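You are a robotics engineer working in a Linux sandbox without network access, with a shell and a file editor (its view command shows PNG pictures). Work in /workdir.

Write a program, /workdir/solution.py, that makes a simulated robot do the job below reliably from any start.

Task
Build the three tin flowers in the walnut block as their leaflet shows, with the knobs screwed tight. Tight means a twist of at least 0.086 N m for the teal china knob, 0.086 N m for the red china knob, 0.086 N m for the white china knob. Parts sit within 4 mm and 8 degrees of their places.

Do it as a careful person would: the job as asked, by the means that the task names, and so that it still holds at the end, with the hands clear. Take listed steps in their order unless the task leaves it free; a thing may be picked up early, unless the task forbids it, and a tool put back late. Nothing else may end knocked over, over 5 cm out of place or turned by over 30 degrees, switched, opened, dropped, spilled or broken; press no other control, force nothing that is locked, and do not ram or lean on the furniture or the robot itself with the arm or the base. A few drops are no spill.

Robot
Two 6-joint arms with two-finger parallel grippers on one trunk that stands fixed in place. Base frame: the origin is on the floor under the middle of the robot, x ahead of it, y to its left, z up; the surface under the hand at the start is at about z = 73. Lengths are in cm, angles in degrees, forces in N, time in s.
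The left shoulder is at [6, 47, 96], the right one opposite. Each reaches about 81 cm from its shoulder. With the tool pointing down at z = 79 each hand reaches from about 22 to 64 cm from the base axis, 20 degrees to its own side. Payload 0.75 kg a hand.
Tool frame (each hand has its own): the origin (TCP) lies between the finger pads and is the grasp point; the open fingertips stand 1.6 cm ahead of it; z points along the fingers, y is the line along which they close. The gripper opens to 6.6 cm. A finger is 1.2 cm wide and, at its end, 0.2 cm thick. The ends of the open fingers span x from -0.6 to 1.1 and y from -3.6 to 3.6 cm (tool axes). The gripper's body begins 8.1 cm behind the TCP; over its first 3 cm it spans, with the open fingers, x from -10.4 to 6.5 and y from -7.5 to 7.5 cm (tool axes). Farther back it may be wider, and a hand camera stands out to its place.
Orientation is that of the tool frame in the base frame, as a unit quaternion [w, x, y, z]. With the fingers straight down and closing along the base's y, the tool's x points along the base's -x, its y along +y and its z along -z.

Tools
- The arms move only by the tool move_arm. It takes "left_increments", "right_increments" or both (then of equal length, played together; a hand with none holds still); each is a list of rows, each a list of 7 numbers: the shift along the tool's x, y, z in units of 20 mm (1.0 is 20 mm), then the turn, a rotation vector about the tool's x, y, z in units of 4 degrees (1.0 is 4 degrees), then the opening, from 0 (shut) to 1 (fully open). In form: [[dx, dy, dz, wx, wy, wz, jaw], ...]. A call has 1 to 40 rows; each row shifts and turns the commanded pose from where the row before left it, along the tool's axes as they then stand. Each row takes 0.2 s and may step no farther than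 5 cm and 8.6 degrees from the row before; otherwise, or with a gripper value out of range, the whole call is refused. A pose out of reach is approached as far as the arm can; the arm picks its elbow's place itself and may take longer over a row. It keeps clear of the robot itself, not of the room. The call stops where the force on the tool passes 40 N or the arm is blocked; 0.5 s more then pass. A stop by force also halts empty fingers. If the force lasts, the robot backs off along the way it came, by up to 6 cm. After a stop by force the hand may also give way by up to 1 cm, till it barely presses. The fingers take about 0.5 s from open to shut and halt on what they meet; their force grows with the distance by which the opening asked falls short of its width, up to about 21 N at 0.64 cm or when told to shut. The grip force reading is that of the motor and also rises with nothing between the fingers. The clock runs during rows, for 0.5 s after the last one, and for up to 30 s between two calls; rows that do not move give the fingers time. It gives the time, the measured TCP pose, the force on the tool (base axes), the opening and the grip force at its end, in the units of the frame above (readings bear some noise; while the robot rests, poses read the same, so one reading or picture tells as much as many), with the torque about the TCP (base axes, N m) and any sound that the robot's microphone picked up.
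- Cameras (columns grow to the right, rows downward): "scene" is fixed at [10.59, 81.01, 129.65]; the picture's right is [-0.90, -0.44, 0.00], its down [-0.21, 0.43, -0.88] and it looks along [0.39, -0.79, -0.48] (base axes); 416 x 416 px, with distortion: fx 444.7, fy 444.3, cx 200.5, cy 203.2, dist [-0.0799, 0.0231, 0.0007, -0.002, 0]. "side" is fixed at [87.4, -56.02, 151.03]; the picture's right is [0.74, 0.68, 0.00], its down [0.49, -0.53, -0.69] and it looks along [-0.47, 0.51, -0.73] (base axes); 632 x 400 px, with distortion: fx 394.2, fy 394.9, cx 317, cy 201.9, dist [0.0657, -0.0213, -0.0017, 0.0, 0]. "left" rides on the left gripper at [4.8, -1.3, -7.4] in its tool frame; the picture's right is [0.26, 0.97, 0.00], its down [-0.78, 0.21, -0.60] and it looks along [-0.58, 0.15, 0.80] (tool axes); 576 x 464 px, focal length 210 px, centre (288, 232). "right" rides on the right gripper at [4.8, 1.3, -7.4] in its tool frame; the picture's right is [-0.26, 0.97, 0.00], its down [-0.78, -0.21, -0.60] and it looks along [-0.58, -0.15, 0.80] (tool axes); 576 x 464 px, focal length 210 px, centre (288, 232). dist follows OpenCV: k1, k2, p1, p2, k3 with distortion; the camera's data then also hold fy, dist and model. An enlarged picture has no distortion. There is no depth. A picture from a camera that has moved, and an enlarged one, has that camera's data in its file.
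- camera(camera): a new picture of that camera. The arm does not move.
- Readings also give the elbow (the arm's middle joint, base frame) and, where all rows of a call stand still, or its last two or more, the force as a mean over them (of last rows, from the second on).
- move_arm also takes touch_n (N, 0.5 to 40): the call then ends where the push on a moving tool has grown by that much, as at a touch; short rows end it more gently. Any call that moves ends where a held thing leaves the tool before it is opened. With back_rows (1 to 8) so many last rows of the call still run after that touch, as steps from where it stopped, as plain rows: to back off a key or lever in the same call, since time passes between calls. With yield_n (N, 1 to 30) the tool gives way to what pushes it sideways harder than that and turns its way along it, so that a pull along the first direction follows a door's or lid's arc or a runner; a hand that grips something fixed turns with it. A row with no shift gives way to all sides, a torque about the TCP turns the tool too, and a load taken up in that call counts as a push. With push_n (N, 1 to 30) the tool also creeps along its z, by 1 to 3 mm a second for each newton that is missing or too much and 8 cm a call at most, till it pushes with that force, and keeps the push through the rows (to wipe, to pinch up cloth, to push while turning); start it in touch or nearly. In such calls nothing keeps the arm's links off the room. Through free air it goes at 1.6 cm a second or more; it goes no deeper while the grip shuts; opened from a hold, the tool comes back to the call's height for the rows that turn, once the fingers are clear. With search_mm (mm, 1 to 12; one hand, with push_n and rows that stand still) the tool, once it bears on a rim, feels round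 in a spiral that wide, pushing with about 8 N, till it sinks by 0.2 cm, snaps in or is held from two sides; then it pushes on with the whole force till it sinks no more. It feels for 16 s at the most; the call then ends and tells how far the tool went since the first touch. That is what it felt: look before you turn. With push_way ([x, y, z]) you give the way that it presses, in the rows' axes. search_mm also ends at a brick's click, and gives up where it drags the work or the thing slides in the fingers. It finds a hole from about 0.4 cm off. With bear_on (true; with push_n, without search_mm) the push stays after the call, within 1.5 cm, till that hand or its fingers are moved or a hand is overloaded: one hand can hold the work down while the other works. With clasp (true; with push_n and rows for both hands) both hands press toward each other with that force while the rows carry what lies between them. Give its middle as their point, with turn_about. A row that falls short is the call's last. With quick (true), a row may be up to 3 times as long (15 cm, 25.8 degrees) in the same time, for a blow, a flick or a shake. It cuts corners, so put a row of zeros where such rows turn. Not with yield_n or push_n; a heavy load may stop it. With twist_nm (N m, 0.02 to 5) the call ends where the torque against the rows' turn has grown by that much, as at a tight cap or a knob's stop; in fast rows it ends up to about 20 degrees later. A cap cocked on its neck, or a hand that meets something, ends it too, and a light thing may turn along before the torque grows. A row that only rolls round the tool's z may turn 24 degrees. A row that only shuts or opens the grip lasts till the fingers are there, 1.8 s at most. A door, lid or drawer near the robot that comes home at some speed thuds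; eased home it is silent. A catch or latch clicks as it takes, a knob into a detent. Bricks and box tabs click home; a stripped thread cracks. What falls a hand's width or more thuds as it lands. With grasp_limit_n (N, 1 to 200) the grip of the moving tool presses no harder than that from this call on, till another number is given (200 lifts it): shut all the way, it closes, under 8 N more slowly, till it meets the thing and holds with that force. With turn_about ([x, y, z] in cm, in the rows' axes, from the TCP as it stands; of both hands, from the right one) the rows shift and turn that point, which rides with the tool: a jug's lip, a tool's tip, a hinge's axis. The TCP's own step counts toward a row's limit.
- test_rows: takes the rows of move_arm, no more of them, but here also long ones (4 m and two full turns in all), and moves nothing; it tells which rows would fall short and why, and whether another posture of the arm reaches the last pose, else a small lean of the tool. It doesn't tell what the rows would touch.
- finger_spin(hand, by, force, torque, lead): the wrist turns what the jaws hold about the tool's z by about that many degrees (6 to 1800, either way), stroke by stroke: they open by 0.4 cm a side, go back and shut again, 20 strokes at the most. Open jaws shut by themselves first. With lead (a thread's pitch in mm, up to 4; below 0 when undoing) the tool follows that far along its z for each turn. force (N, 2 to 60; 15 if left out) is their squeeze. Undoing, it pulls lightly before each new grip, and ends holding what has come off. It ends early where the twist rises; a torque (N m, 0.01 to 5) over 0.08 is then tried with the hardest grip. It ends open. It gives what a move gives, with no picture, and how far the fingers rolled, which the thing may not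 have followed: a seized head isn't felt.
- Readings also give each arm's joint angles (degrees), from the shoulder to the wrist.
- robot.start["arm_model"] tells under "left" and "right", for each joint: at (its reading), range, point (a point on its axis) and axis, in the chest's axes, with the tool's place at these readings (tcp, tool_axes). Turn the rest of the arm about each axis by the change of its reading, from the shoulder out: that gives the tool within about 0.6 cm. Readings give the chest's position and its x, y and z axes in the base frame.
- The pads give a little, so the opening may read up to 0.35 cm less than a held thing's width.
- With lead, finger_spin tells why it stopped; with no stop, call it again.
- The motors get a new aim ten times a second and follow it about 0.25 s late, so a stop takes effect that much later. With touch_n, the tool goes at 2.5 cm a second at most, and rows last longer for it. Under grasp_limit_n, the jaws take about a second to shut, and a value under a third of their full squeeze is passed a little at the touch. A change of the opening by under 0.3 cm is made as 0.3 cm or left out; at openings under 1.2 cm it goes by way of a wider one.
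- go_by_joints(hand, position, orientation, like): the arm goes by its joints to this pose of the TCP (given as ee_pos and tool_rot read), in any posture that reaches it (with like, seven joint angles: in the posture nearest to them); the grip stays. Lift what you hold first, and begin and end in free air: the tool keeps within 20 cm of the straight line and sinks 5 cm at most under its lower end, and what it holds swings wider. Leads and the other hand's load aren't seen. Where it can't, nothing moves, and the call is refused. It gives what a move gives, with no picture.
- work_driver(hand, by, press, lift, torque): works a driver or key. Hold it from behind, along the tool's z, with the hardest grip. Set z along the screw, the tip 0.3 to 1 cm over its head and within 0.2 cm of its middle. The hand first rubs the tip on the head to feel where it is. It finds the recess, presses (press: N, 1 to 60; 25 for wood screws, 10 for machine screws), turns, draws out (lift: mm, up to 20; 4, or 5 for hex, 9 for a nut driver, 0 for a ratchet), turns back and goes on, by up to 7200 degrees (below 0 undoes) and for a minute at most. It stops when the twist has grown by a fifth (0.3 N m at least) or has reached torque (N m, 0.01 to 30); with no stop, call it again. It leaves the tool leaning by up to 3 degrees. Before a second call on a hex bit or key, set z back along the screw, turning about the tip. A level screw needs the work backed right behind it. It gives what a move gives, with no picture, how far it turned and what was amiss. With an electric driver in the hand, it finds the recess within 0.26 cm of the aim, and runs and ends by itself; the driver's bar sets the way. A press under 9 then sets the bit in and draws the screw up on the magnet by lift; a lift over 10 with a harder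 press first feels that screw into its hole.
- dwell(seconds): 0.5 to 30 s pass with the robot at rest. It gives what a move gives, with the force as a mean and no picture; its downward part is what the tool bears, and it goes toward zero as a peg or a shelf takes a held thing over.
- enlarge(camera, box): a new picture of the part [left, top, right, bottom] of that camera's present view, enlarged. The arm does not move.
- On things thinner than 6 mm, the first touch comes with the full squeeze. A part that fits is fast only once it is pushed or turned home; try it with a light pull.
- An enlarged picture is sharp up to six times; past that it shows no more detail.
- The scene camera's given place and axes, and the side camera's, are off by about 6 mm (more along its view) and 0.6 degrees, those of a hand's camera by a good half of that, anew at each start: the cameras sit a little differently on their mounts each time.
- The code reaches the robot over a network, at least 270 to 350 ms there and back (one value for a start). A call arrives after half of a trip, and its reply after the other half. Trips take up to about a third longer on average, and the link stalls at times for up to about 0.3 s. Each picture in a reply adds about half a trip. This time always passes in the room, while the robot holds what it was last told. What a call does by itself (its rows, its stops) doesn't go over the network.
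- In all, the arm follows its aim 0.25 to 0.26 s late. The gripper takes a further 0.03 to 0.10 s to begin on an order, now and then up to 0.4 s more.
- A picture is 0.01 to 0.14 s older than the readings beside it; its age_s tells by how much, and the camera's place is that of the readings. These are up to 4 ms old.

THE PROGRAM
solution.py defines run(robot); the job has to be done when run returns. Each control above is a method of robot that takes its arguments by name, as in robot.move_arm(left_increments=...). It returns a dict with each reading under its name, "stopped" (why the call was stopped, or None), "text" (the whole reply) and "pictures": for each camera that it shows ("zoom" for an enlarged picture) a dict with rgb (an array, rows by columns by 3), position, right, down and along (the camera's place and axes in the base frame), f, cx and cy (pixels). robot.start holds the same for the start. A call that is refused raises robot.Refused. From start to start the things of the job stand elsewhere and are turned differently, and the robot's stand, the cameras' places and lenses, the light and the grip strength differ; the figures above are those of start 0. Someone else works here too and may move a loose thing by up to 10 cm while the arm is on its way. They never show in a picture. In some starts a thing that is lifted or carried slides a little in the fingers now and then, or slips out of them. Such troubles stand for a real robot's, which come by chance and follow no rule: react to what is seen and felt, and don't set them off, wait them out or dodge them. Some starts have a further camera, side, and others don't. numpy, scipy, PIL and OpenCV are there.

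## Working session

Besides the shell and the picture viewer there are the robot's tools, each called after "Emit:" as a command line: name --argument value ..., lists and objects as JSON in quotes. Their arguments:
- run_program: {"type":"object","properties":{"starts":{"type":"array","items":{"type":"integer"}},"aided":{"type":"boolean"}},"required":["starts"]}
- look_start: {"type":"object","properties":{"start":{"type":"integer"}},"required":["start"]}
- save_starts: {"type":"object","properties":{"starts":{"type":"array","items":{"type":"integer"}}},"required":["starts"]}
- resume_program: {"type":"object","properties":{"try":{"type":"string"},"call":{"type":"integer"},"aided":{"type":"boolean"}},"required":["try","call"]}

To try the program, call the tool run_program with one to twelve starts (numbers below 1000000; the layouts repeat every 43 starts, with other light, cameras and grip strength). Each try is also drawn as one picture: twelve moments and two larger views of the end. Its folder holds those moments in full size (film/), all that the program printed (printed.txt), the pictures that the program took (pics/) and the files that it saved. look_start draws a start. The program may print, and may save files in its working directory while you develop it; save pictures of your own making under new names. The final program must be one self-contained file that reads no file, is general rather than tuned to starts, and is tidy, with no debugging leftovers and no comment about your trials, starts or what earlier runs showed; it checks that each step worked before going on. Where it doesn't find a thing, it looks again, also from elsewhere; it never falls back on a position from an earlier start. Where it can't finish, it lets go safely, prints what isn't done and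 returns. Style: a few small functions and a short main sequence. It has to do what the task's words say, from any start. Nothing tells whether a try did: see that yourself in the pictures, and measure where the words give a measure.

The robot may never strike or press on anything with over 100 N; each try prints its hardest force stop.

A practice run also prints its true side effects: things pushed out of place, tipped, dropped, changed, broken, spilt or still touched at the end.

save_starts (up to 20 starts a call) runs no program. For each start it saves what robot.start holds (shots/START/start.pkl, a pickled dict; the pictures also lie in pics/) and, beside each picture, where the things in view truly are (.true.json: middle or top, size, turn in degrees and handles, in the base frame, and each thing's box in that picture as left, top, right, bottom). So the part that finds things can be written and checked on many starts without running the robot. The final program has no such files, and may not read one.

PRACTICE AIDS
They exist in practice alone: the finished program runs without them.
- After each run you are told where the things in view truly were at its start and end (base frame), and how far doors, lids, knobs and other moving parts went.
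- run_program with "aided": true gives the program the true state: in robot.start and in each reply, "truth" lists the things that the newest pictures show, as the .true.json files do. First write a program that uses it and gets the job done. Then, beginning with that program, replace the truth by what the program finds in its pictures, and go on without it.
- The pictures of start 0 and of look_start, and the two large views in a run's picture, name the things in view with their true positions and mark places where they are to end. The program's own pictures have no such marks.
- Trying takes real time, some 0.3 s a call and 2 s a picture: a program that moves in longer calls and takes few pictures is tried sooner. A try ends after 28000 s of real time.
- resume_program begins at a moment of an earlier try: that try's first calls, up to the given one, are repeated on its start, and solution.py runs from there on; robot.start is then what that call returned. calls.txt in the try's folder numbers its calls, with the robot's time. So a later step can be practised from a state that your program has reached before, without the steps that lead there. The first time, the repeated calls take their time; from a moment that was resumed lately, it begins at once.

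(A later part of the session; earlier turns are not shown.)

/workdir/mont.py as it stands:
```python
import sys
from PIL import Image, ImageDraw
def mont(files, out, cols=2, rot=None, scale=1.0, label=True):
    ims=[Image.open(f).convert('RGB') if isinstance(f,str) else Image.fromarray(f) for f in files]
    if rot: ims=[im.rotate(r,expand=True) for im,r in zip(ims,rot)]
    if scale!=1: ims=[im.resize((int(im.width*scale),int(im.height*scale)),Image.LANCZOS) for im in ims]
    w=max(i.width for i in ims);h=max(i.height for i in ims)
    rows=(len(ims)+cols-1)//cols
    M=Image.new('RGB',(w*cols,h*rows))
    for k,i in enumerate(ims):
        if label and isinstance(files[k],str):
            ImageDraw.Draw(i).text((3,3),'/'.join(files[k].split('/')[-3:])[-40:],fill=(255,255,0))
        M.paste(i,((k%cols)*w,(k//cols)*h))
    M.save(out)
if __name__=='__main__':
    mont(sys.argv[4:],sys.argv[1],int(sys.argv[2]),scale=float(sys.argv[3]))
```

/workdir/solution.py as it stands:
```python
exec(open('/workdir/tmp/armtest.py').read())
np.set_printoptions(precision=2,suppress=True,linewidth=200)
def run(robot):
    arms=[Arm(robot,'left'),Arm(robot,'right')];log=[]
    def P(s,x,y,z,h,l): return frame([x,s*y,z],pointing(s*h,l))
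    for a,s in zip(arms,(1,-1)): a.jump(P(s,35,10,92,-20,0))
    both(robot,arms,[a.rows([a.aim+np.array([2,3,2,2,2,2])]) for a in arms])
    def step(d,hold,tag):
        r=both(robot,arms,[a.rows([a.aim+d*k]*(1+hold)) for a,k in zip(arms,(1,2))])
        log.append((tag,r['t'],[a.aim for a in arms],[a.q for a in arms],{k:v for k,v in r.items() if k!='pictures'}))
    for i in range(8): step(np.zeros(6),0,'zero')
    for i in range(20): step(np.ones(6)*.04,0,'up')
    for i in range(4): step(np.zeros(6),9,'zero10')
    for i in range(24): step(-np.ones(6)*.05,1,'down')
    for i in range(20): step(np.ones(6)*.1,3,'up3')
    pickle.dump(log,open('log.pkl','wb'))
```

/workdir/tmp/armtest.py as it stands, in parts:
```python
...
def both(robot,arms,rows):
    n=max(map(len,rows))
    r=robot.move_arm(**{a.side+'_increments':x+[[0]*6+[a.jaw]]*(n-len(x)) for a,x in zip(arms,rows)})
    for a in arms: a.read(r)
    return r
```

```bash
cd /workdir && cat > tmp/an4.py <<'E'
import pickle,numpy as np,glob
np.set_printoptions(precision=2,suppress=True,linewidth=220,floatmode='fixed',sign=' ')
L=pickle.load(open(sorted(glob.glob('runs/*_start3/log.pkl'))[-1],'rb'))
for tag,t,aim,q,r in L:
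    print('%-6s %5.1f'%(tag,t),*['%5.2f %s'%((aim[k]-L[0][2][k])[0],q[k]-L[0][2][k]) for k in(0,1)])
E
python3 tmp/an4.py; python3 -c "import matplotlib; print(matplotlib.__version__)"
```

```text
zero     4.8  0.00 [ 0.01  0.23  0.00 -0.33 -0.14 -0.14]  0.00 [-0.28  0.13  0.15 -0.12 -0.40 -0.25]
zero     5.9  0.00 [ 0.00  0.27 -0.01 -0.29 -0.07 -0.11]  0.00 [-0.27  0.15  0.18 -0.09 -0.39 -0.26]
zero     7.0  0.00 [ 0.01  0.26  0.06 -0.29 -0.09 -0.11]  0.00 [-0.24  0.13  0.25 -0.15 -0.39 -0.28]
zero     8.0  0.00 [-0.01  0.29  0.06 -0.25 -0.08 -0.05]  0.00 [-0.24  0.14  0.28 -0.15 -0.35 -0.27]
zero     9.1  0.00 [ 0.01  0.31  0.06 -0.26 -0.05 -0.08]  0.00 [-0.23  0.15  0.30 -0.14 -0.35 -0.27]
zero    10.1  0.00 [ 0.02  0.32  0.08 -0.26 -0.05 -0.08]  0.00 [-0.21  0.18  0.32 -0.13 -0.36 -0.27]
zero    11.2  0.00 [ 0.00  0.38  0.10 -0.24 -0.06 -0.08]  0.00 [-0.20  0.22  0.32 -0.14 -0.33 -0.23]
zero    12.2  0.00 [ 0.01  0.39  0.10 -0.23 -0.06 -0.08]  0.00 [-0.20  0.22  0.35 -0.14 -0.30 -0.22]
up      13.2  0.04 [ 0.01  0.41  0.12 -0.23 -0.07 -0.08]  0.08 [-0.04  0.38  0.36 -0.15 -0.01 -0.08]
up      14.3  0.08 [ 0.04  0.45  0.14 -0.25 -0.04 -0.07]  0.16 [ 0.04  0.40  0.35 -0.13  0.01 -0.05]
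up      15.3  0.12 [ 0.07  0.42  0.35 -0.03 -0.06  0.17]  0.24 [ 0.14  0.43  0.41  0.09  0.03  0.06]
up      16.4  0.16 [ 0.08  0.43  0.36  0.09 -0.04  0.20]  0.32 [ 0.28  0.46  0.50  0.09  0.02  0.17]
up      17.5  0.20 [ 0.07  0.45  0.47  0.08 -0.07  0.19]  0.40 [ 0.27  0.65  0.50  0.37  0.23  0.17]
up      18.5  0.24 [ 0.14  0.62  0.47  0.08  0.24  0.24]  0.48 [ 0.32  0.65  0.59  0.41  0.22  0.25]
up      19.6  0.28 [ 0.25  0.63  0.45  0.09  0.23  0.34]  0.56 [ 0.38  0.65  0.88  0.39  0.23  0.34]
up      20.6  0.32 [ 0.24  0.65  0.45  0.28  0.22  0.36]  0.64 [ 0.52  0.70  1.00  0.40  0.24  0.38]
up      21.7  0.36 [ 0.28  0.67  0.48  0.27  0.25  0.37]  0.72 [ 0.62  0.76  1.08  0.43  0.22  0.47]
up      22.8  0.40 [ 0.28  0.71  0.47  0.27  0.26  0.37]  0.80 [ 0.63  1.09  1.06  0.77  0.49  0.65]
up      23.8  0.44 [ 0.30  0.77  0.47  0.26  0.46  0.34]  0.88 [ 0.69  1.10  1.16  0.76  0.61  0.74]
up      24.9  0.48 [ 0.39  0.86  0.46  0.24  0.53  0.44]  0.96 [ 0.87  1.16  1.20  0.75  0.64  0.87]
up      25.9  0.52 [ 0.39  0.88  0.49  0.46  0.55  0.45]  1.04 [ 0.97  1.21  1.21  0.75  0.65  0.86]
up      27.0  0.56 [ 0.40  0.89  0.50  0.46  0.54  0.46]  1.12 [ 0.99  1.44  1.26  0.99  0.80  0.88]
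up      28.0  0.60 [ 0.43  1.13  0.56  0.50  0.72  0.46]  1.20 [ 0.99  1.44  1.36  1.06  0.79  0.93]
up      29.1  0.64 [ 0.52  1.17  0.52  0.47  0.76  0.56]  1.28 [ 1.20  1.52  1.46  1.07  0.84  1.02]
up      30.1  0.68 [ 0.69  1.14  0.56  0.47  0.73  0.64]  1.36 [ 1.28  1.76  1.59  1.19  1.11  1.45]
up      31.2  0.72 [ 0.68  1.18  0.58  0.66  0.72  0.65]  1.44 [ 1.28  1.82  1.57  1.26  1.22  1.45]
up      32.2  0.76 [ 0.68  1.18  0.64  0.66  0.72  0.66]  1.52 [ 1.40  1.88  1.69  1.36  1.22  1.44]
up      33.3  0.80 [ 0.69  1.18  0.78  0.67  0.75  0.66]  1.60 [ 1.54  1.87  1.86  1.47  1.19  1.54]
zero10  36.1  0.80 [ 0.73  1.25  0.77  0.77  0.76  0.66]  1.60 [ 1.57  1.94  1.89  1.46  1.23  1.55]
zero10  39.0  0.80 [ 0.73  1.27  0.78  0.78  0.74  0.66]  1.60 [ 1.60  1.98  1.90  1.47  1.32  1.55]
zero10  41.9  0.80 [ 0.73  1.32  0.77  0.84  0.75  0.65]  1.60 [ 1.62  2.02  1.96  1.46  1.32  1.56]
zero10  44.8  0.80 [ 0.72  1.37  0.79  0.86  0.74  0.65]  1.60 [ 1.61  2.06  2.00  1.48  1.33  1.55]
down    46.0  0.75 [ 0.72  1.39  0.77  0.86  0.80  0.64]  1.50 [ 1.63  2.06  2.00  1.44  1.42  1.53]
down    47.3  0.70 [ 0.72  1.39  0.76  0.86  0.80  0.65]  1.40 [ 1.56  2.11  1.89  1.47  1.45  1.43]
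down    48.5  0.65 [ 0.68  1.38  0.75  0.76  1.01  0.58]  1.30 [ 1.52  2.11  1.87  1.37  1.45  1.43]
down    49.7  0.60 [ 0.69  1.38  0.75  0.66  0.92  0.55]  1.20 [ 1.29  2.15  1.78  1.35  1.11  1.15]
down    51.0  0.55 [ 0.68  1.45  0.65  0.65  0.94  0.55]  1.10 [ 1.18  2.15  1.76  1.34  1.10  1.05]
down    52.3  0.50 [ 0.67  1.43  0.63  0.62  0.92  0.55]  1.00 [ 1.19  2.15  1.71  1.08  0.76  1.05]
down    53.5  0.45 [ 0.50  1.42  0.59  0.67  0.55  0.42]  0.90 [ 0.96  2.14  1.60  1.09  0.73  0.94]
down    54.8  0.40 [ 0.47  1.43  0.57  0.67  0.55  0.34]  0.80 [ 1.00  2.14  1.41  0.88  0.72  0.94]
down    56.0  0.35 [ 0.40  1.45  0.56  0.66  0.54  0.36]  0.70 [ 0.82  2.14  1.37  0.89  0.71  0.96]
down    57.2  0.30 [ 0.28  1.47  0.36  0.64  0.74  0.26]  0.60 [ 0.77  2.13  1.16  0.64  0.70  0.94]
down    58.5  0.25 [ 0.14  1.44  0.34  0.64  0.63  0.14]  0.50 [ 0.52  2.09  1.09  0.70  0.46  0.65]
down    59.8  0.20 [ 0.13  1.46  0.28  0.64  0.66  0.14]  0.40 [ 0.43  2.08  1.02  0.70  0.42  0.55]
down    61.0  0.15 [ 0.12  1.48  0.27  0.29  0.44 -0.04]  0.30 [ 0.33  2.07  0.99  0.47  0.02  0.44]
down    62.3  0.10 [ 0.12  1.47  0.26  0.29  0.43 -0.04]  0.20 [ 0.30  2.03  0.91  0.43 -0.06  0.43]
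down    63.5  0.05 [ 0.11  1.48  0.18  0.26  0.44 -0.03]  0.10 [ 0.23  2.04  0.76  0.17 -0.18  0.23]
down    64.8  0.00 [ 0.06  1.43  0.09 -0.01  0.46 -0.03] -0.00 [ 0.04  2.01  0.66  0.16 -0.17  0.07]
down    66.0 -0.05 [ 0.08  1.44 -0.11 -0.02  0.44 -0.01] -0.10 [ 0.06  1.98  0.62  0.00 -0.31  0.06]
down    67.3 -0.10 [-0.03  1.44 -0.26 -0.02  0.52 -0.00] -0.20 [-0.00  1.95  0.26 -0.02 -0.31  0.05]
down    68.5 -0.15 [-0.09  1.45 -0.43 -0.04  0.53 -0.06] -0.30 [-0.10  1.95  0.20 -0.22 -0.46  0.04]
down    69.8 -0.20 [-0.19  1.44 -0.55 -0.02  0.52 -0.12] -0.40 [-0.20  1.92  0.18 -0.22 -0.45  0.04]
down    71.0 -0.25 [-0.17  1.41 -0.52 -0.33  0.24 -0.12] -0.50 [-0.39  1.88  0.13 -0.25 -0.75 -0.15]
down    72.3 -0.30 [-0.20  1.40 -0.54 -0.34  0.24 -0.13] -0.60 [-0.39  1.84  0.12 -0.53 -0.77 -0.47]
down    73.5 -0.35 [-0.32  1.39 -0.60 -0.24  0.25 -0.25] -0.70 [-0.52  1.80  0.07 -0.50 -0.78 -0.65]
down    74.8 -0.40 [-0.43  1.40 -0.63 -0.24  0.24 -0.42] -0.80 [-0.56  1.75 -0.00 -0.81 -1.06 -0.67]
up3     76.5 -0.30 [-0.44  1.38 -0.63 -0.24  0.13 -0.42] -0.60 [-0.58  1.72 -0.10 -0.84 -0.96 -0.67]
up3     78.2 -0.20 [-0.39  1.37 -0.52 -0.24  0.04 -0.45] -0.40 [-0.48  1.67  0.01 -0.64 -0.87 -0.17]
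up3     79.8 -0.10 [-0.31  1.35 -0.47 -0.24  0.13 -0.35] -0.20 [-0.37  1.66  0.09 -0.12 -0.66 -0.16]
up3     81.5  0.00 [-0.21  1.34 -0.44 -0.16  0.14 -0.33] -0.00 [-0.20  1.63  0.17  0.02 -0.49 -0.01]
up3     83.1  0.10 [-0.07  1.31 -0.14 -0.13  0.15 -0.26]  0.20 [ 0.11  1.60  0.45  0.20 -0.28  0.23]
up3     84.9  0.20 [-0.01  1.34 -0.16  0.28  0.64 -0.13]  0.40 [ 0.41  1.63  0.68  0.19 -0.16  0.54]
up3     86.6  0.30 [ 0.06  1.34 -0.15  0.21  0.64 -0.04]  0.60 [ 0.49  1.62  0.95  0.48  0.01  0.56]
up3     88.2  0.40 [ 0.20  1.33 -0.11  0.21  0.64  0.18]  0.80 [ 0.58  1.63  1.07  0.74  0.22  0.56]
up3     89.9  0.50 [ 0.27  1.37 -0.13  0.37  0.84  0.14]  1.00 [ 0.91  1.64  1.27  0.79  0.52  0.87]
up3     91.5  0.60 [ 0.30  1.38 -0.01  0.58  0.86  0.17]  1.20 [ 1.17  1.66  1.39  1.06  0.89  1.02]
up3     93.2  0.70 [ 0.43  1.38  0.12  0.58  1.14  0.24]  1.40 [ 1.30  1.85  1.48  1.39  1.04  1.27]
up3     94.9  0.80 [ 0.61  1.43  0.29  0.57  1.15  0.37]  1.60 [ 1.46  1.93  1.97  1.69  1.20  1.34]
up3     96.5  0.90 [ 0.66  1.44  0.36  0.77  1.13  0.36]  1.80 [ 1.74  2.02  2.20  1.67  1.23  1.53]
up3     98.2  1.00 [ 0.78  1.47  0.39  0.76  1.25  0.47]  2.00 [ 1.92  2.36  2.30  1.87  1.73  2.23]
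up3     99.8  1.10 [ 0.89  1.65  0.45  1.09  1.53  0.68]  2.20 [ 2.08  2.44  2.57  2.16  1.81  2.24]
up3    101.5  1.20 [ 0.91  1.67  0.55  1.10  1.53  0.68]  2.40 [ 2.19  2.59  2.73  2.50  1.85  2.23]
up3    103.1  1.30 [ 1.09  1.69  0.97  1.08  1.43  0.83]  2.60 [ 2.38  3.04  2.76  2.55  2.21  2.46]
up3    104.8  1.40 [ 1.24  1.78  1.04  1.08  1.51  0.85]  2.80 [ 2.53  3.11  2.98  2.78  2.24  2.48]
up3    106.5  1.50 [ 1.23  2.04  1.06  1.49  1.83  1.04]  3.00 [ 2.80  3.41  3.17  2.90  2.42  2.63]
up3    108.1  1.60 [ 1.31  2.08  1.05  1.57  2.00  1.16]  3.20 [ 3.07  3.57  3.51  3.06  2.74  3.25]Traceback (most recent call last):
  File "<string>", line 1, in <module>
    import matplotlib; print(matplotlib.__version__)
    ^^^^^^^^^^^^^^^^^
ModuleNotFoundError: No module named 'matplotlib'
```

```bash
cd /workdir
cat > tmp/v1.py <<'E'
import sys; sys.path.insert(0,'/workdir')
import pickle, numpy as np
np.set_printoptions(precision=3,suppress=True,linewidth=200)
from mont import mont
for s in (3,9):
    S=pickle.load(open(f'shots/{s}/start.pkl','rb'))
    print(S['chest position'],S['chest axes'],[k for k in S])
    for h in('left','right'):
        print(h);[print('  ',k,v) for k,v in S['arm_model'][h].items()]
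D=pickle.load(open('runs/006_start3/log.pkl','rb'))
mont([D['log'][i]['pics'][f'{n}{i-2}']['rgb'] for n in('grip','tip') for i in range(2,8)],'tmp/a.png',4,scale=0.85)
E
python3 tmp/v1.py
```

```text
[-0.01, -0.01, 96.0] [[1.0, 0.0004, 0.0], [-0.0004, 1.0, 0.0], [0.0, 0.0, 1.0]] ['stopped', 'text', 't', 'left_ee_pos', 'left_tool_rot', 'left_force', 'left_torque', 'left_grip_width', 'left_finger_force', 'left_joint angles', 'left_elbow', 'right_ee_pos', 'right_tool_rot', 'right_force', 'right_torque', 'right_grip_width', 'right_finger_force', 'right_joint angles', 'right_elbow', 'chest position', 'chest axes', 'pictures', 'arm_model']
left
   at [50.97, 12.03, 0.01, 78.97, -0.02, 89.69, 50.88]
   range [[-175.0, 175.0], [-104.0, 70.0], [0.0, 0.0], [2.0, 178.0], [-175.0, 175.0], [-105.0, 126.0], [-175.0, 175.0]]
   point [[6.0, 47.0, -4.8], [6.0, 47.0, 0.0], [6.0, 47.0, 0.0], [13.6, 37.62, 28.1], [26.2, 22.08, 27.75], [32.49, 14.32, 27.58], [32.41, 14.42, 17.1]]
   axis [[0.0, 0.0, -1.0], [0.7768, 0.6297, 0.0], [0.0, 0.0, 0.0], [0.7768, 0.6297, 0.0], [-0.6296, 0.7767, 0.0175], [0.7768, 0.6297, 0.0003], [0.0074, -0.0095, 0.9999]]
   slides [False, False, False, False, False, False, False]
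   tcp [32.35, 14.51, 7.6]
   tool_axes [[-1.0, 0.0008, 0.0066], [0.0009, 1.0, 0.0095], [-0.0066, 0.0095, -0.9999]]
right
   at [60.2, 14.45, 0.0, 71.64, 0.05, 94.62, 60.15]
   range [[-175.0, 175.0], [-104.0, 70.0], [0.0, 0.0], [2.0, 178.0], [-175.0, 175.0], [-105.0, 126.0], [-175.0, 175.0]]
   point [[6.0, -47.0, -4.81], [6.0, -47.0, 0.0], [6.0, -47.0, 0.0], [12.59, -35.5, 27.56], [22.5, -18.18, 28.93], [27.46, -9.53, 29.61], [27.39, -9.63, 19.14]]
   axis [[0.0, 0.0, 1.0], [-0.8678, 0.4969, 0.0], [0.0, 0.0, 0.0], [-0.8678, 0.4969, 0.0], [0.4958, 0.8658, 0.0682], [-0.8678, 0.4969, 0.0009], [-0.0069, -0.0103, -0.9999]]
   slides [False, False, False, False, False, False, False]
   tcp [27.33, -9.73, 9.64]
   tool_axes [[-1.0, -0.0002, 0.0061], [-0.0003, 0.9999, -0.0103], [-0.0061, -0.0103, -0.9999]]
[-0.0, -0.0, 95.99] [[1.0, 0.0, 0.0], [0.0, 1.0, 0.0], [0.0, 0.0, 1.0]] ['stopped', 'text', 't', 'left_ee_pos', 'left_tool_rot', 'left_force', 'left_torque', 'left_grip_width', 'left_finger_force', 'left_joint angles', 'left_elbow', 'right_ee_pos', 'right_tool_rot', 'right_force', 'right_torque', 'right_grip_width', 'right_finger_force', 'right_joint angles', 'right_elbow', 'chest position', 'chest axes', 'pictures', 'arm_model']
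left
   at [-41.95, 2.45, 0.0, 87.63, -0.01, 92.2, -41.95]
   range [[-175.0, 175.0], [-104.0, 70.0], [0.0, 0.0], [2.0, 178.0], [-175.0, 175.0], [-105.0, 126.0], [-175.0, 175.0]]
   point [[6.0, 47.0, -4.8], [6.0, 47.0, 0.0], [6.0, 47.0, 0.0], [11.38, 51.83, 29.72], [26.25, 65.2, 29.69], [33.69, 71.89, 29.68], [33.38, 71.61, 19.21]]
   axis [[0.0, 0.0, -1.0], [-0.6685, 0.7437, 0.0], [0.0, 0.0, 0.0], [-0.6685, 0.7437, 0.0], [-0.7437, -0.6685, 0.0013], [-0.6685, 0.7437, 0.0002], [0.0297, 0.0264, 0.9992]]
   slides [False, False, False, False, False, False, False]
   tcp [33.1, 71.36, 9.72]
   tool_axes [[-0.9996, -0.0005, 0.0289], [-0.0012, 0.9997, -0.0264], [-0.0289, -0.0264, -0.9992]]
right
   at [41.1, 9.96, 0.0, 88.96, -0.04, 81.7, 41.02]
   range [[-175.0, 175.0], [-104.0, 70.0], [0.0, 0.0], [2.0, 178.0], [-175.0, 175.0], [-105.0, 126.0], [-175.0, 175.0]]
   point [[6.0, -47.0, -4.81], [6.0, -47.0, 0.0], [6.0, -47.0, 0.0], [14.33, -39.73, 28.52], [29.22, -26.75, 25.42], [36.66, -20.25, 23.87], [36.58, -20.33, 13.39]]
   axis [[0.0, 0.0, 1.0], [-0.6574, 0.7536, 0.0], [0.0, 0.0, 0.0], [-0.6574, 0.7536, 0.0], [0.7445, 0.6494, -0.155], [-0.6575, 0.7535, -0.0007], [-0.0076, -0.0076, -0.9999]]
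   slides [False, False, False, False, False, False, False]
   tcp [36.52, -20.4, 3.89]
   tool_axes [[-1.0, -0.0007, 0.0068], [-0.0008, 1.0, -0.0076], [-0.0068, -0.0076, -0.9999]]
```

View /workdir/tmp/a.png

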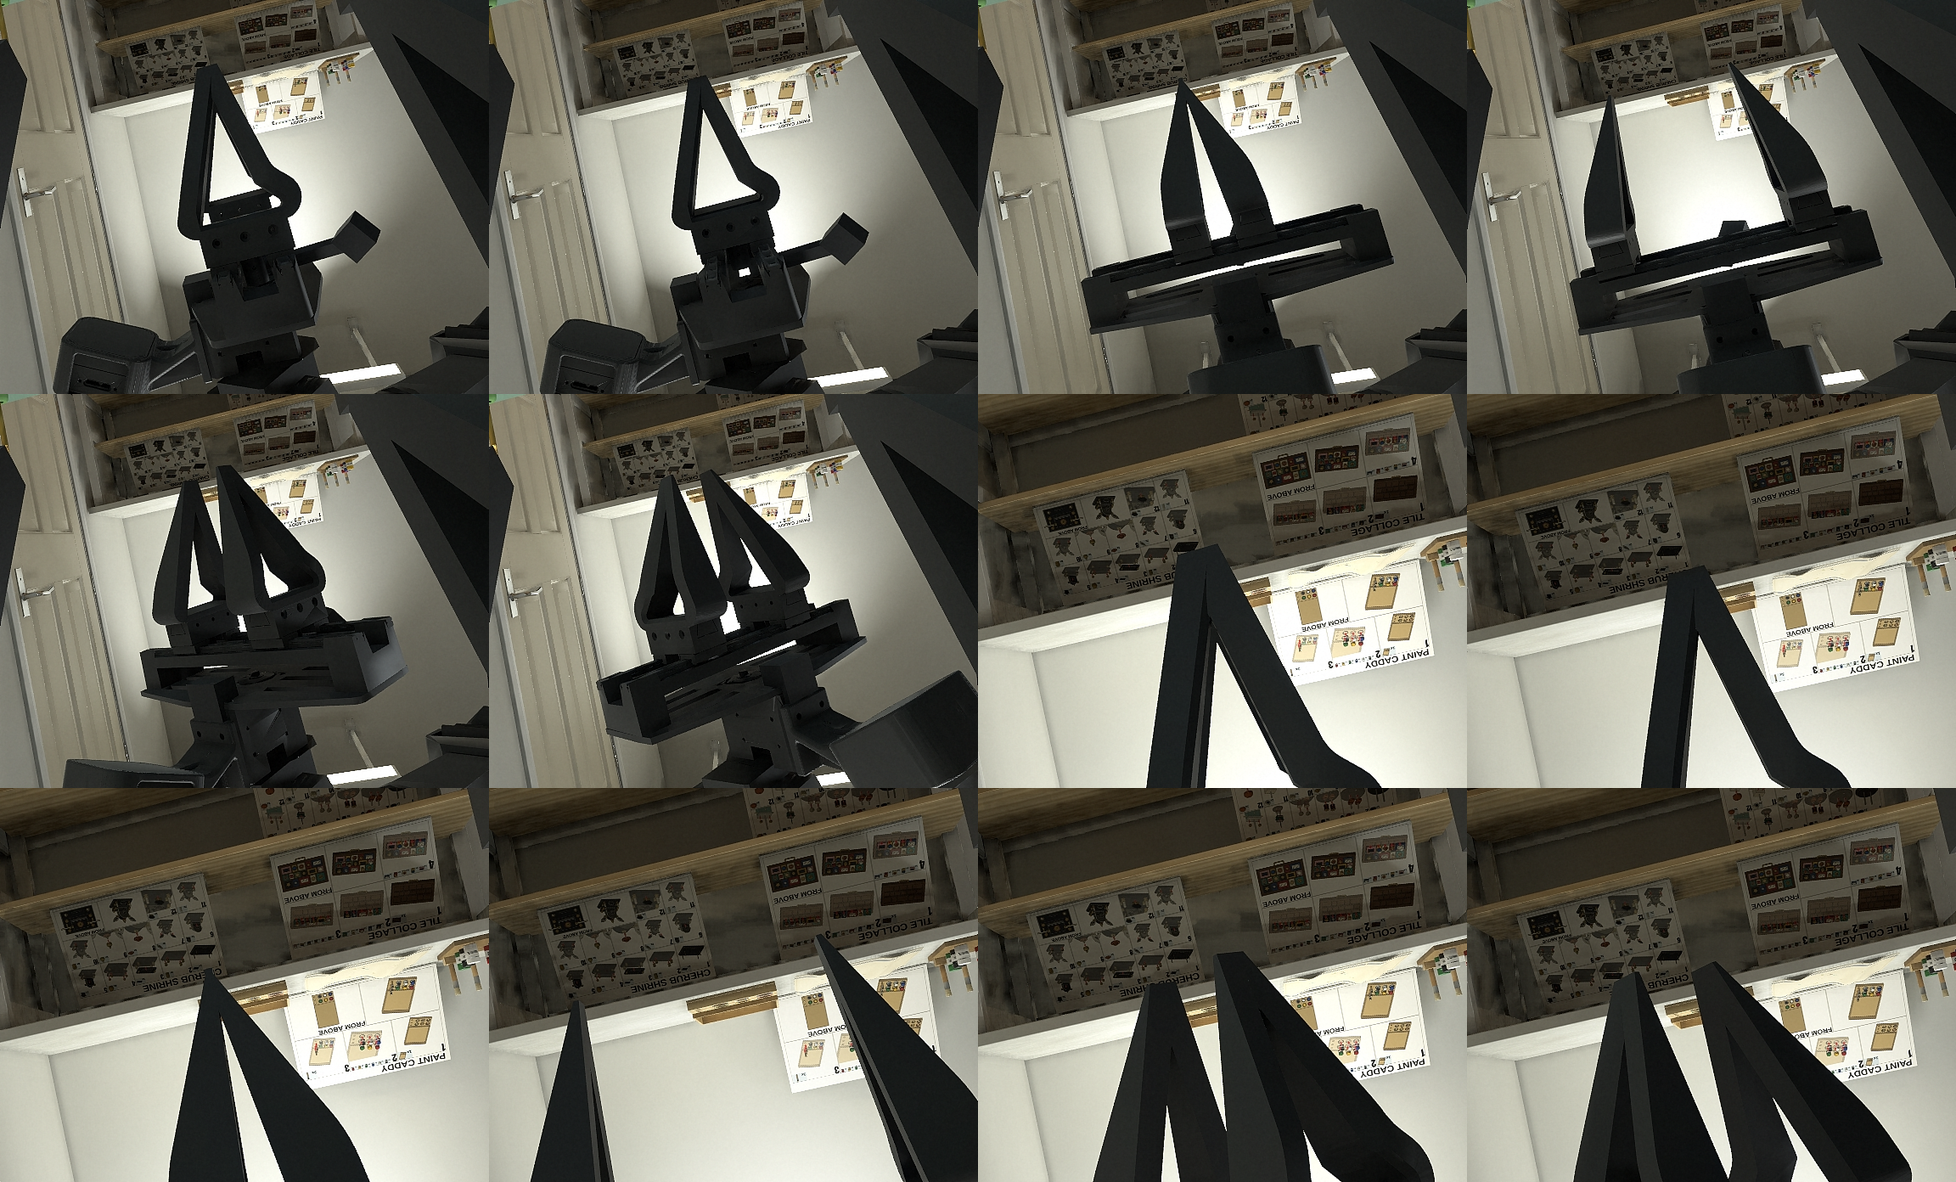

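```bash
cd /workdir && cat > src/a_base.py <<'E'
import cv2
import numpy as np
from scipy import ndimage
from scipy.spatial.transform import Rotation

UP = np.array([0.0, 0.0, 1.0])


class Trouble(Exception):
    """A step did not work out."""


# ---------------------------------------------------------------- geometry (cm, degrees, 4 x 4 poses)

def turn(vector):
    """Rotation matrix of a rotation vector."""
    return cv2.Rodrigues(np.radians(np.asarray(vector, float)))[0]


def turn_of(matrix):
    return Rotation.from_matrix(matrix).as_rotvec(degrees=True)


def yawed(angle):
    return turn([0, 0, angle])


def pointing(heading, lean=0.0):
    """Tool orientation: fingers down, then leant toward the heading, with the camera behind them."""
    return yawed(heading) @ turn([0, 180 - lean, 0])


def frame(position=(0, 0, 0), rotation=np.eye(3)):
    pose = np.zeros(np.broadcast_shapes(np.shape(position)[:-1], np.shape(rotation)[:-2]) + (4, 4))
    pose[..., :3, :3], pose[..., :3, 3], pose[..., 3, 3] = rotation, position, 1
    return pose


inverse = np.linalg.inv


def apply(pose, points):
    return np.asarray(points) @ pose[:3, :3].T + pose[:3, 3]


def shifted(pose, shift):
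    return frame(pose[..., :3, 3] + shift, pose[..., :3, :3])


def heading_of(vector):
    return np.degrees(np.arctan2(vector[..., 1], vector[..., 0]))


def tilt_of(pose):
    """Angle between a pose's z axis and the upward direction."""
    return np.degrees(np.arccos(np.clip(pose[..., 2, 2], -1, 1)))


def wrap(angle, period=360.0):
    return (angle + period / 2) % period - period / 2


def length(vector):
    return np.linalg.norm(vector, axis=-1)


def unit(vector):
    return vector / (length(vector)[..., None] + 1e-12)


def between(start, end, step=3.0, angle=6.0):
    """Evenly spaced poses after start, up to end."""
    shift, twist = end[:3, 3] - start[:3, 3], turn_of(start[:3, :3].T @ end[:3, :3])
    count = int(max(length(shift) / step, length(twist) / angle)) + 1
    return np.array([frame(start[:3, 3] + shift * s, start[:3, :3] @ turn(twist * s))
                     for s in np.arange(1, count + 1) / count])
E
cat > src/b_arm.py <<'E'


# ---------------------------------------------------------------- arms

class Arm:
    """An arm's kinematics, the errors of its readings, and moves that allow for sag and friction."""

    FRICTION = np.array([0.14, 1.05, 0.42, 0.13, 0.17, 0.13])  # how far a joint trails its aim
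    LIMITS = np.array([[-150, -95, 31, -120, 18, -168], [150, 67, 160, 120, 121, 168]])
    TOOL = turn([0, 90, 0])

    def __init__(self, robot, side):
        self.robot, self.side, self.sign = robot, side, 1 if side == "left" else -1
        model = robot.start["arm_model"][side]
        points = np.array([model["point"][k] for k in (1, 3, 5)] + [model["tcp"]]) + robot.start["chest position"]
        links = np.diff(points, axis=0)
        self.shoulder, (self.upper, self.fore, self.hand) = points[0], length(links)
        self.crank = model["at"][3] - np.degrees(np.arccos(unit(links[0]) @ unit(links[1])))
        self.offsets, self.mount = np.zeros(6), np.eye(4)  # errors of the joint readings and the camera's place
        self.jaw, self.load = 1.0, None
        self.read(robot.start)
        self.aim = self.joints + self.sag(self.joints)

    def elbow(self, joints):
        waist, upper = np.radians(joints[..., 0]), np.radians(joints[..., 1] + self.crank)
        way = np.stack([np.cos(waist) * np.sin(upper), np.sin(waist) * np.sin(upper), np.cos(upper)], -1)
        return self.shoulder + self.upper * way

    @staticmethod
    def forearm(joints):
        angles = np.stack([joints[..., 0], joints[..., 1] + joints[..., 2] - 90], -1)
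        return Rotation.from_euler("ZY", angles, degrees=True).as_matrix()

    def forward(self, joints):
        forearm = self.forearm(joints)
        tool = forearm @ Rotation.from_euler("XYX", joints[..., 3:], degrees=True).as_matrix() @ self.TOOL
        return frame(self.elbow(joints) + self.fore * forearm[..., 0] + self.hand * tool[..., 2], tool)

    def backward(self, pose):
        wrist = pose[..., :3, 3] - self.hand * pose[..., :3, 2] - self.shoulder
        cosine = (length(wrist) ** 2 - self.upper ** 2 - self.fore ** 2) / (2 * self.upper * self.fore)
        bend = np.arccos(np.clip(cosine, -1, 1))
        upper = (np.arctan2(length(wrist[..., :2]), wrist[..., 2])
                 - np.arctan2(self.fore * np.sin(bend), self.upper + self.fore * np.cos(bend)))
        joints = np.stack([heading_of(wrist), np.degrees(upper) - self.crank, np.degrees(bend) + self.crank], -1)
        hand = np.swapaxes(self.forearm(joints), -1, -2) @ pose[..., :3, :3] @ self.TOOL.T
        return np.concatenate([joints, Rotation.from_matrix(hand).as_euler("XYX", degrees=True)], -1)

    def solve(self, pose):
        """The joint readings at which the tool truly has this pose."""
        return self.backward(pose) - self.offsets

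    def slack(self, joints):
        """Degrees left to the nearest joint limit."""
        return np.minimum(joints - self.LIMITS[0], self.LIMITS[1] - joints).min(-1)

    def sag(self, joints):
        reach = length(self.forward(joints)[..., :2, 3] - self.shoulder[:2])
        return np.multiply.outer(reach - 5, [0, -0.035, 0, 0, 0, 0]) + [0, 0, -0.3, 0, 0, 0]

    def read(self, reply):
        self.reply = reply
        rotation = Rotation.from_quat(np.roll(reply[self.side + "_tool_rot"], -1)).as_matrix()
        self.joints = self.backward(frame(reply[self.side + "_ee_pos"], rotation))
        self.width = reply[self.side + "_grip_width"]

    @property
    def pose(self):
        return self.forward(self.joints + self.offsets)

    def sweep(self, start, end):
        """Joint readings evenly spaced after start, up to end."""
        poses = self.forward(np.linspace(start, end, 9))
        turns = turn_of(np.swapaxes(poses[:-1, :3, :3], 1, 2) @ poses[1:, :3, :3])
        count = int(8 * max(length(np.diff(poses[:, :3, 3], axis=0)).max() / 3.5, length(turns).max() / 7)) + 1
        return np.linspace(start, end, count + 1)[1:]

    def send(self, aims, **options):
        """Command these joint aims, as steps of the tool from the last aim."""
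        rows, last = [], self.forward(self.aim)
        for target in self.forward(np.array(aims)):
            for pose in between(last, target, 4.9, 8.4):
                step, last = inverse(last) @ pose, pose
                rows.append([*step[:3, 3] / 2, *turn_of(step[:3, :3]) / 4, self.jaw])
        self.aim = np.array(aims[-1])
        for first in range(0, len(rows), 40):
            self.call(self.robot.move_arm, **{self.side + "_increments": np.array(rows[first:first + 40]).tolist()},
                      **options)
            if self.reply["stopped"]:
                self.lose_aim()
                return False
        return True

    def call(self, control, **arguments):
        self.read(control(**arguments))

    def lose_aim(self):
        """After the robot has chosen its own aim, take that to be where the arm rests."""
        self.aim = self.joints + self.sag(self.joints)

    def follow(self, path, free=True, **options):
        """Go through these joint readings, each joint aimed ahead by its friction; False where it was stopped."""
        way, last, aims = np.zeros(6), self.joints.copy(), []
        for joints, sag in zip(path, self.sag(path)):
            moving = np.abs(joints - last) > 0.05
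            way[moving], last[moving] = np.sign(joints - last)[moving], joints[moving]
            aims.append(joints + sag + way * self.FRICTION)
        if not self.send(aims + [aims[-1]] * 2 + [aims[-1] - way * self.FRICTION], **options):
            return False
        if free:
            miss = path[-1] - self.joints
            self.aim -= miss - np.clip(miss, -0.3, 0.3) * np.where(way, 0.6, 1)
        return True

    def line(self, pose, step=3.0, **options):
        return self.follow(self.solve(between(self.pose, pose, step)), **options)

    def settle(self, pose, point=(0, 0, 0), within=0.06, tries=4):
        """Correct until a point that rides with the tool lies within so much of its place, sideways."""
        for _ in range(tries):
            miss = apply(self.pose, point) - apply(pose, point)
            if length(miss[:2]) < within and abs(miss[2]) < 0.2:
                break
            self.line(pose)

    def grip(self, opening, **options):
        self.jaw = float(np.clip(opening / 6.6, 0, 1))
        self.send([self.aim] * 2, **options)
E
cat > build.sh <<'E'
#!/bin/sh
# build.sh [extra]  -> solution.py
cat src/[a-y]_*.py $1 > solution.py
E
chmod +x build.sh; mkdir -p exp
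cat > exp/survey.py <<'E'

import pickle
np.set_printoptions(precision=2,suppress=True,linewidth=200)
SURVEY=[(30,15,104,0,0),(42,14,101,-45,8),(46,24,99,10,12),(44,36,103,60,-5),(30,36,98,-20,-5),(40,32,103,-150,-5),(38,26,97,-90,12),(34,16,95,-50,-15),(44,8,96,-10,20)]
def run(robot):
    log=[]
    for arm in (Arm(robot,'left'),Arm(robot,'right')):
        s=arm.sign
        for x,y,z,h,l in SURVEY+[(26,42,104,0,0)]:
            q=arm.solve(frame([x,s*y,z],pointing(s*h,l)))
            if not arm.follow(arm.sweep(arm.joints,q)): print('stopped',arm.reply['stopped'])
            err=np.abs(q-arm.joints).max()
            if err>1: print(arm.side,x,y,q-arm.joints)
            if y<42: log.append(dict(side=arm.side,r=dict(arm.reply),pic=robot.camera(camera=arm.side)['pictures'][arm.side]))
    pickle.dump(dict(start=dict(robot.start),log=log),open('survey.pkl','wb'))
E
./build.sh exp/survey.py
cat > tmp/t1.py <<'E'
exec(open('solution.py').read())
class R: pass
import time
for s in (3,9):
    R.start=pickle.load(open(f'shots/{s}/start.pkl','rb'))
    for side in('left','right'):
        a=Arm(R,side);print(a.joints,R.start[side+'_joint angles'],a.crank,a.upper,a.fore,a.hand)
        last=a.joints
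        for x,y,z,h,l in SURVEY+[(26,42,104,0,0)]:
            q=a.solve(frame([x,a.sign*y,z],pointing(a.sign*h,l)));p=a.sweep(last,q);last=q
            if s==9: print('   ',q,a.slack(q).round(),len(p),a.forward(p)[:,2,3].min().round(1))
E
python3 tmp/t1.py
```

```text
[-50.89  12.    79.03  -0.07  89.62 -50.89] [51.0, 12.0, 0.0, 79.0, 0.0, 89.7, 50.9] 11.226390932161706 30.583564213479104 29.999874999739582 19.981393845275164
[60.23 14.43 71.69  0.01 94.55 60.23] [60.2, 14.5, 0.0, 71.6, 0.0, 94.6, 60.1] 11.242966287574092 30.58155816828175 29.996004733964153 19.971424586143073
[41.91  2.45 87.61  0.04 92.22 41.91] [-42.0, 2.4, 0.0, 87.6, 0.0, 92.2, -41.9] 11.226440822187485 30.586789632127132 30.002354907573505 19.975750298799788
    [-53.13   7.88  83.87   0.    88.25 -53.13] 33.0 19 104.0
    [-42.36  20.49  71.85  -0.37  79.67   2.68] 41.0 7 101.0
    [-33.45  14.84  84.61   8.65  71.97 -45.51] 49.0 9 99.0
    [-13.72   8.01  85.76  -4.8   87.65 -73.47] 33.0 8 99.4
    [-24.34 -12.32 119.12  -0.39  78.19  -4.24] 41.0 12 98.0
    [-26.03   0.68  95.09   4.19  81.45 123.44] 40.0 19 98.3
    [-27.77   3.1  104.53 -11.52  67.14  66.24] 49.0 10 97.0
    [-48.14  24.1   78.71   0.48  92.18   1.81] 29.0 8 95.0
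    [-50.41  28.28  70.97  14.05  65.92 -44.49] 39.0 8 94.6
    [-14.04 -29.06 121.22   0.    87.84 -14.04] 33.0 14 97.4
[41.09  9.89 89.04 -0.03 81.56 41.1 ] [41.1, 10.0, 0.0, 89.0, 0.0, 81.7, 41.0] 11.231549098409573 30.588105531398963 29.995362974966643 19.981053525777867
    [53.13  7.89 83.85  0.   88.26 53.13] 33.0 3 101.3
    [42.36 20.5  71.83  0.37 79.68 -2.68] 41.0 7 101.0
    [33.45 14.85 84.59 -8.65 71.98 45.51] 49.0 9 99.0
    [13.72  8.01 85.74  4.8  87.66 73.47] 33.0 8 99.4
    [ 24.34 -12.32 119.11   0.39  78.19   4.24] 41.0 12 98.0
    [  26.03    0.69   95.08   -4.19   81.46 -123.44] 40.0 19 98.3
    [ 27.76   3.11 104.51  11.52  67.14 -66.24] 49.0 10 97.0
    [48.14 24.1  78.69 -0.48 92.2  -1.81] 29.0 8 95.0
    [ 50.41  28.28  70.95 -14.05  65.93  44.49] 39.0 8 94.6
    [ 14.04 -29.05 121.21  -0.    87.84  14.04] 33.0 14 97.4
```

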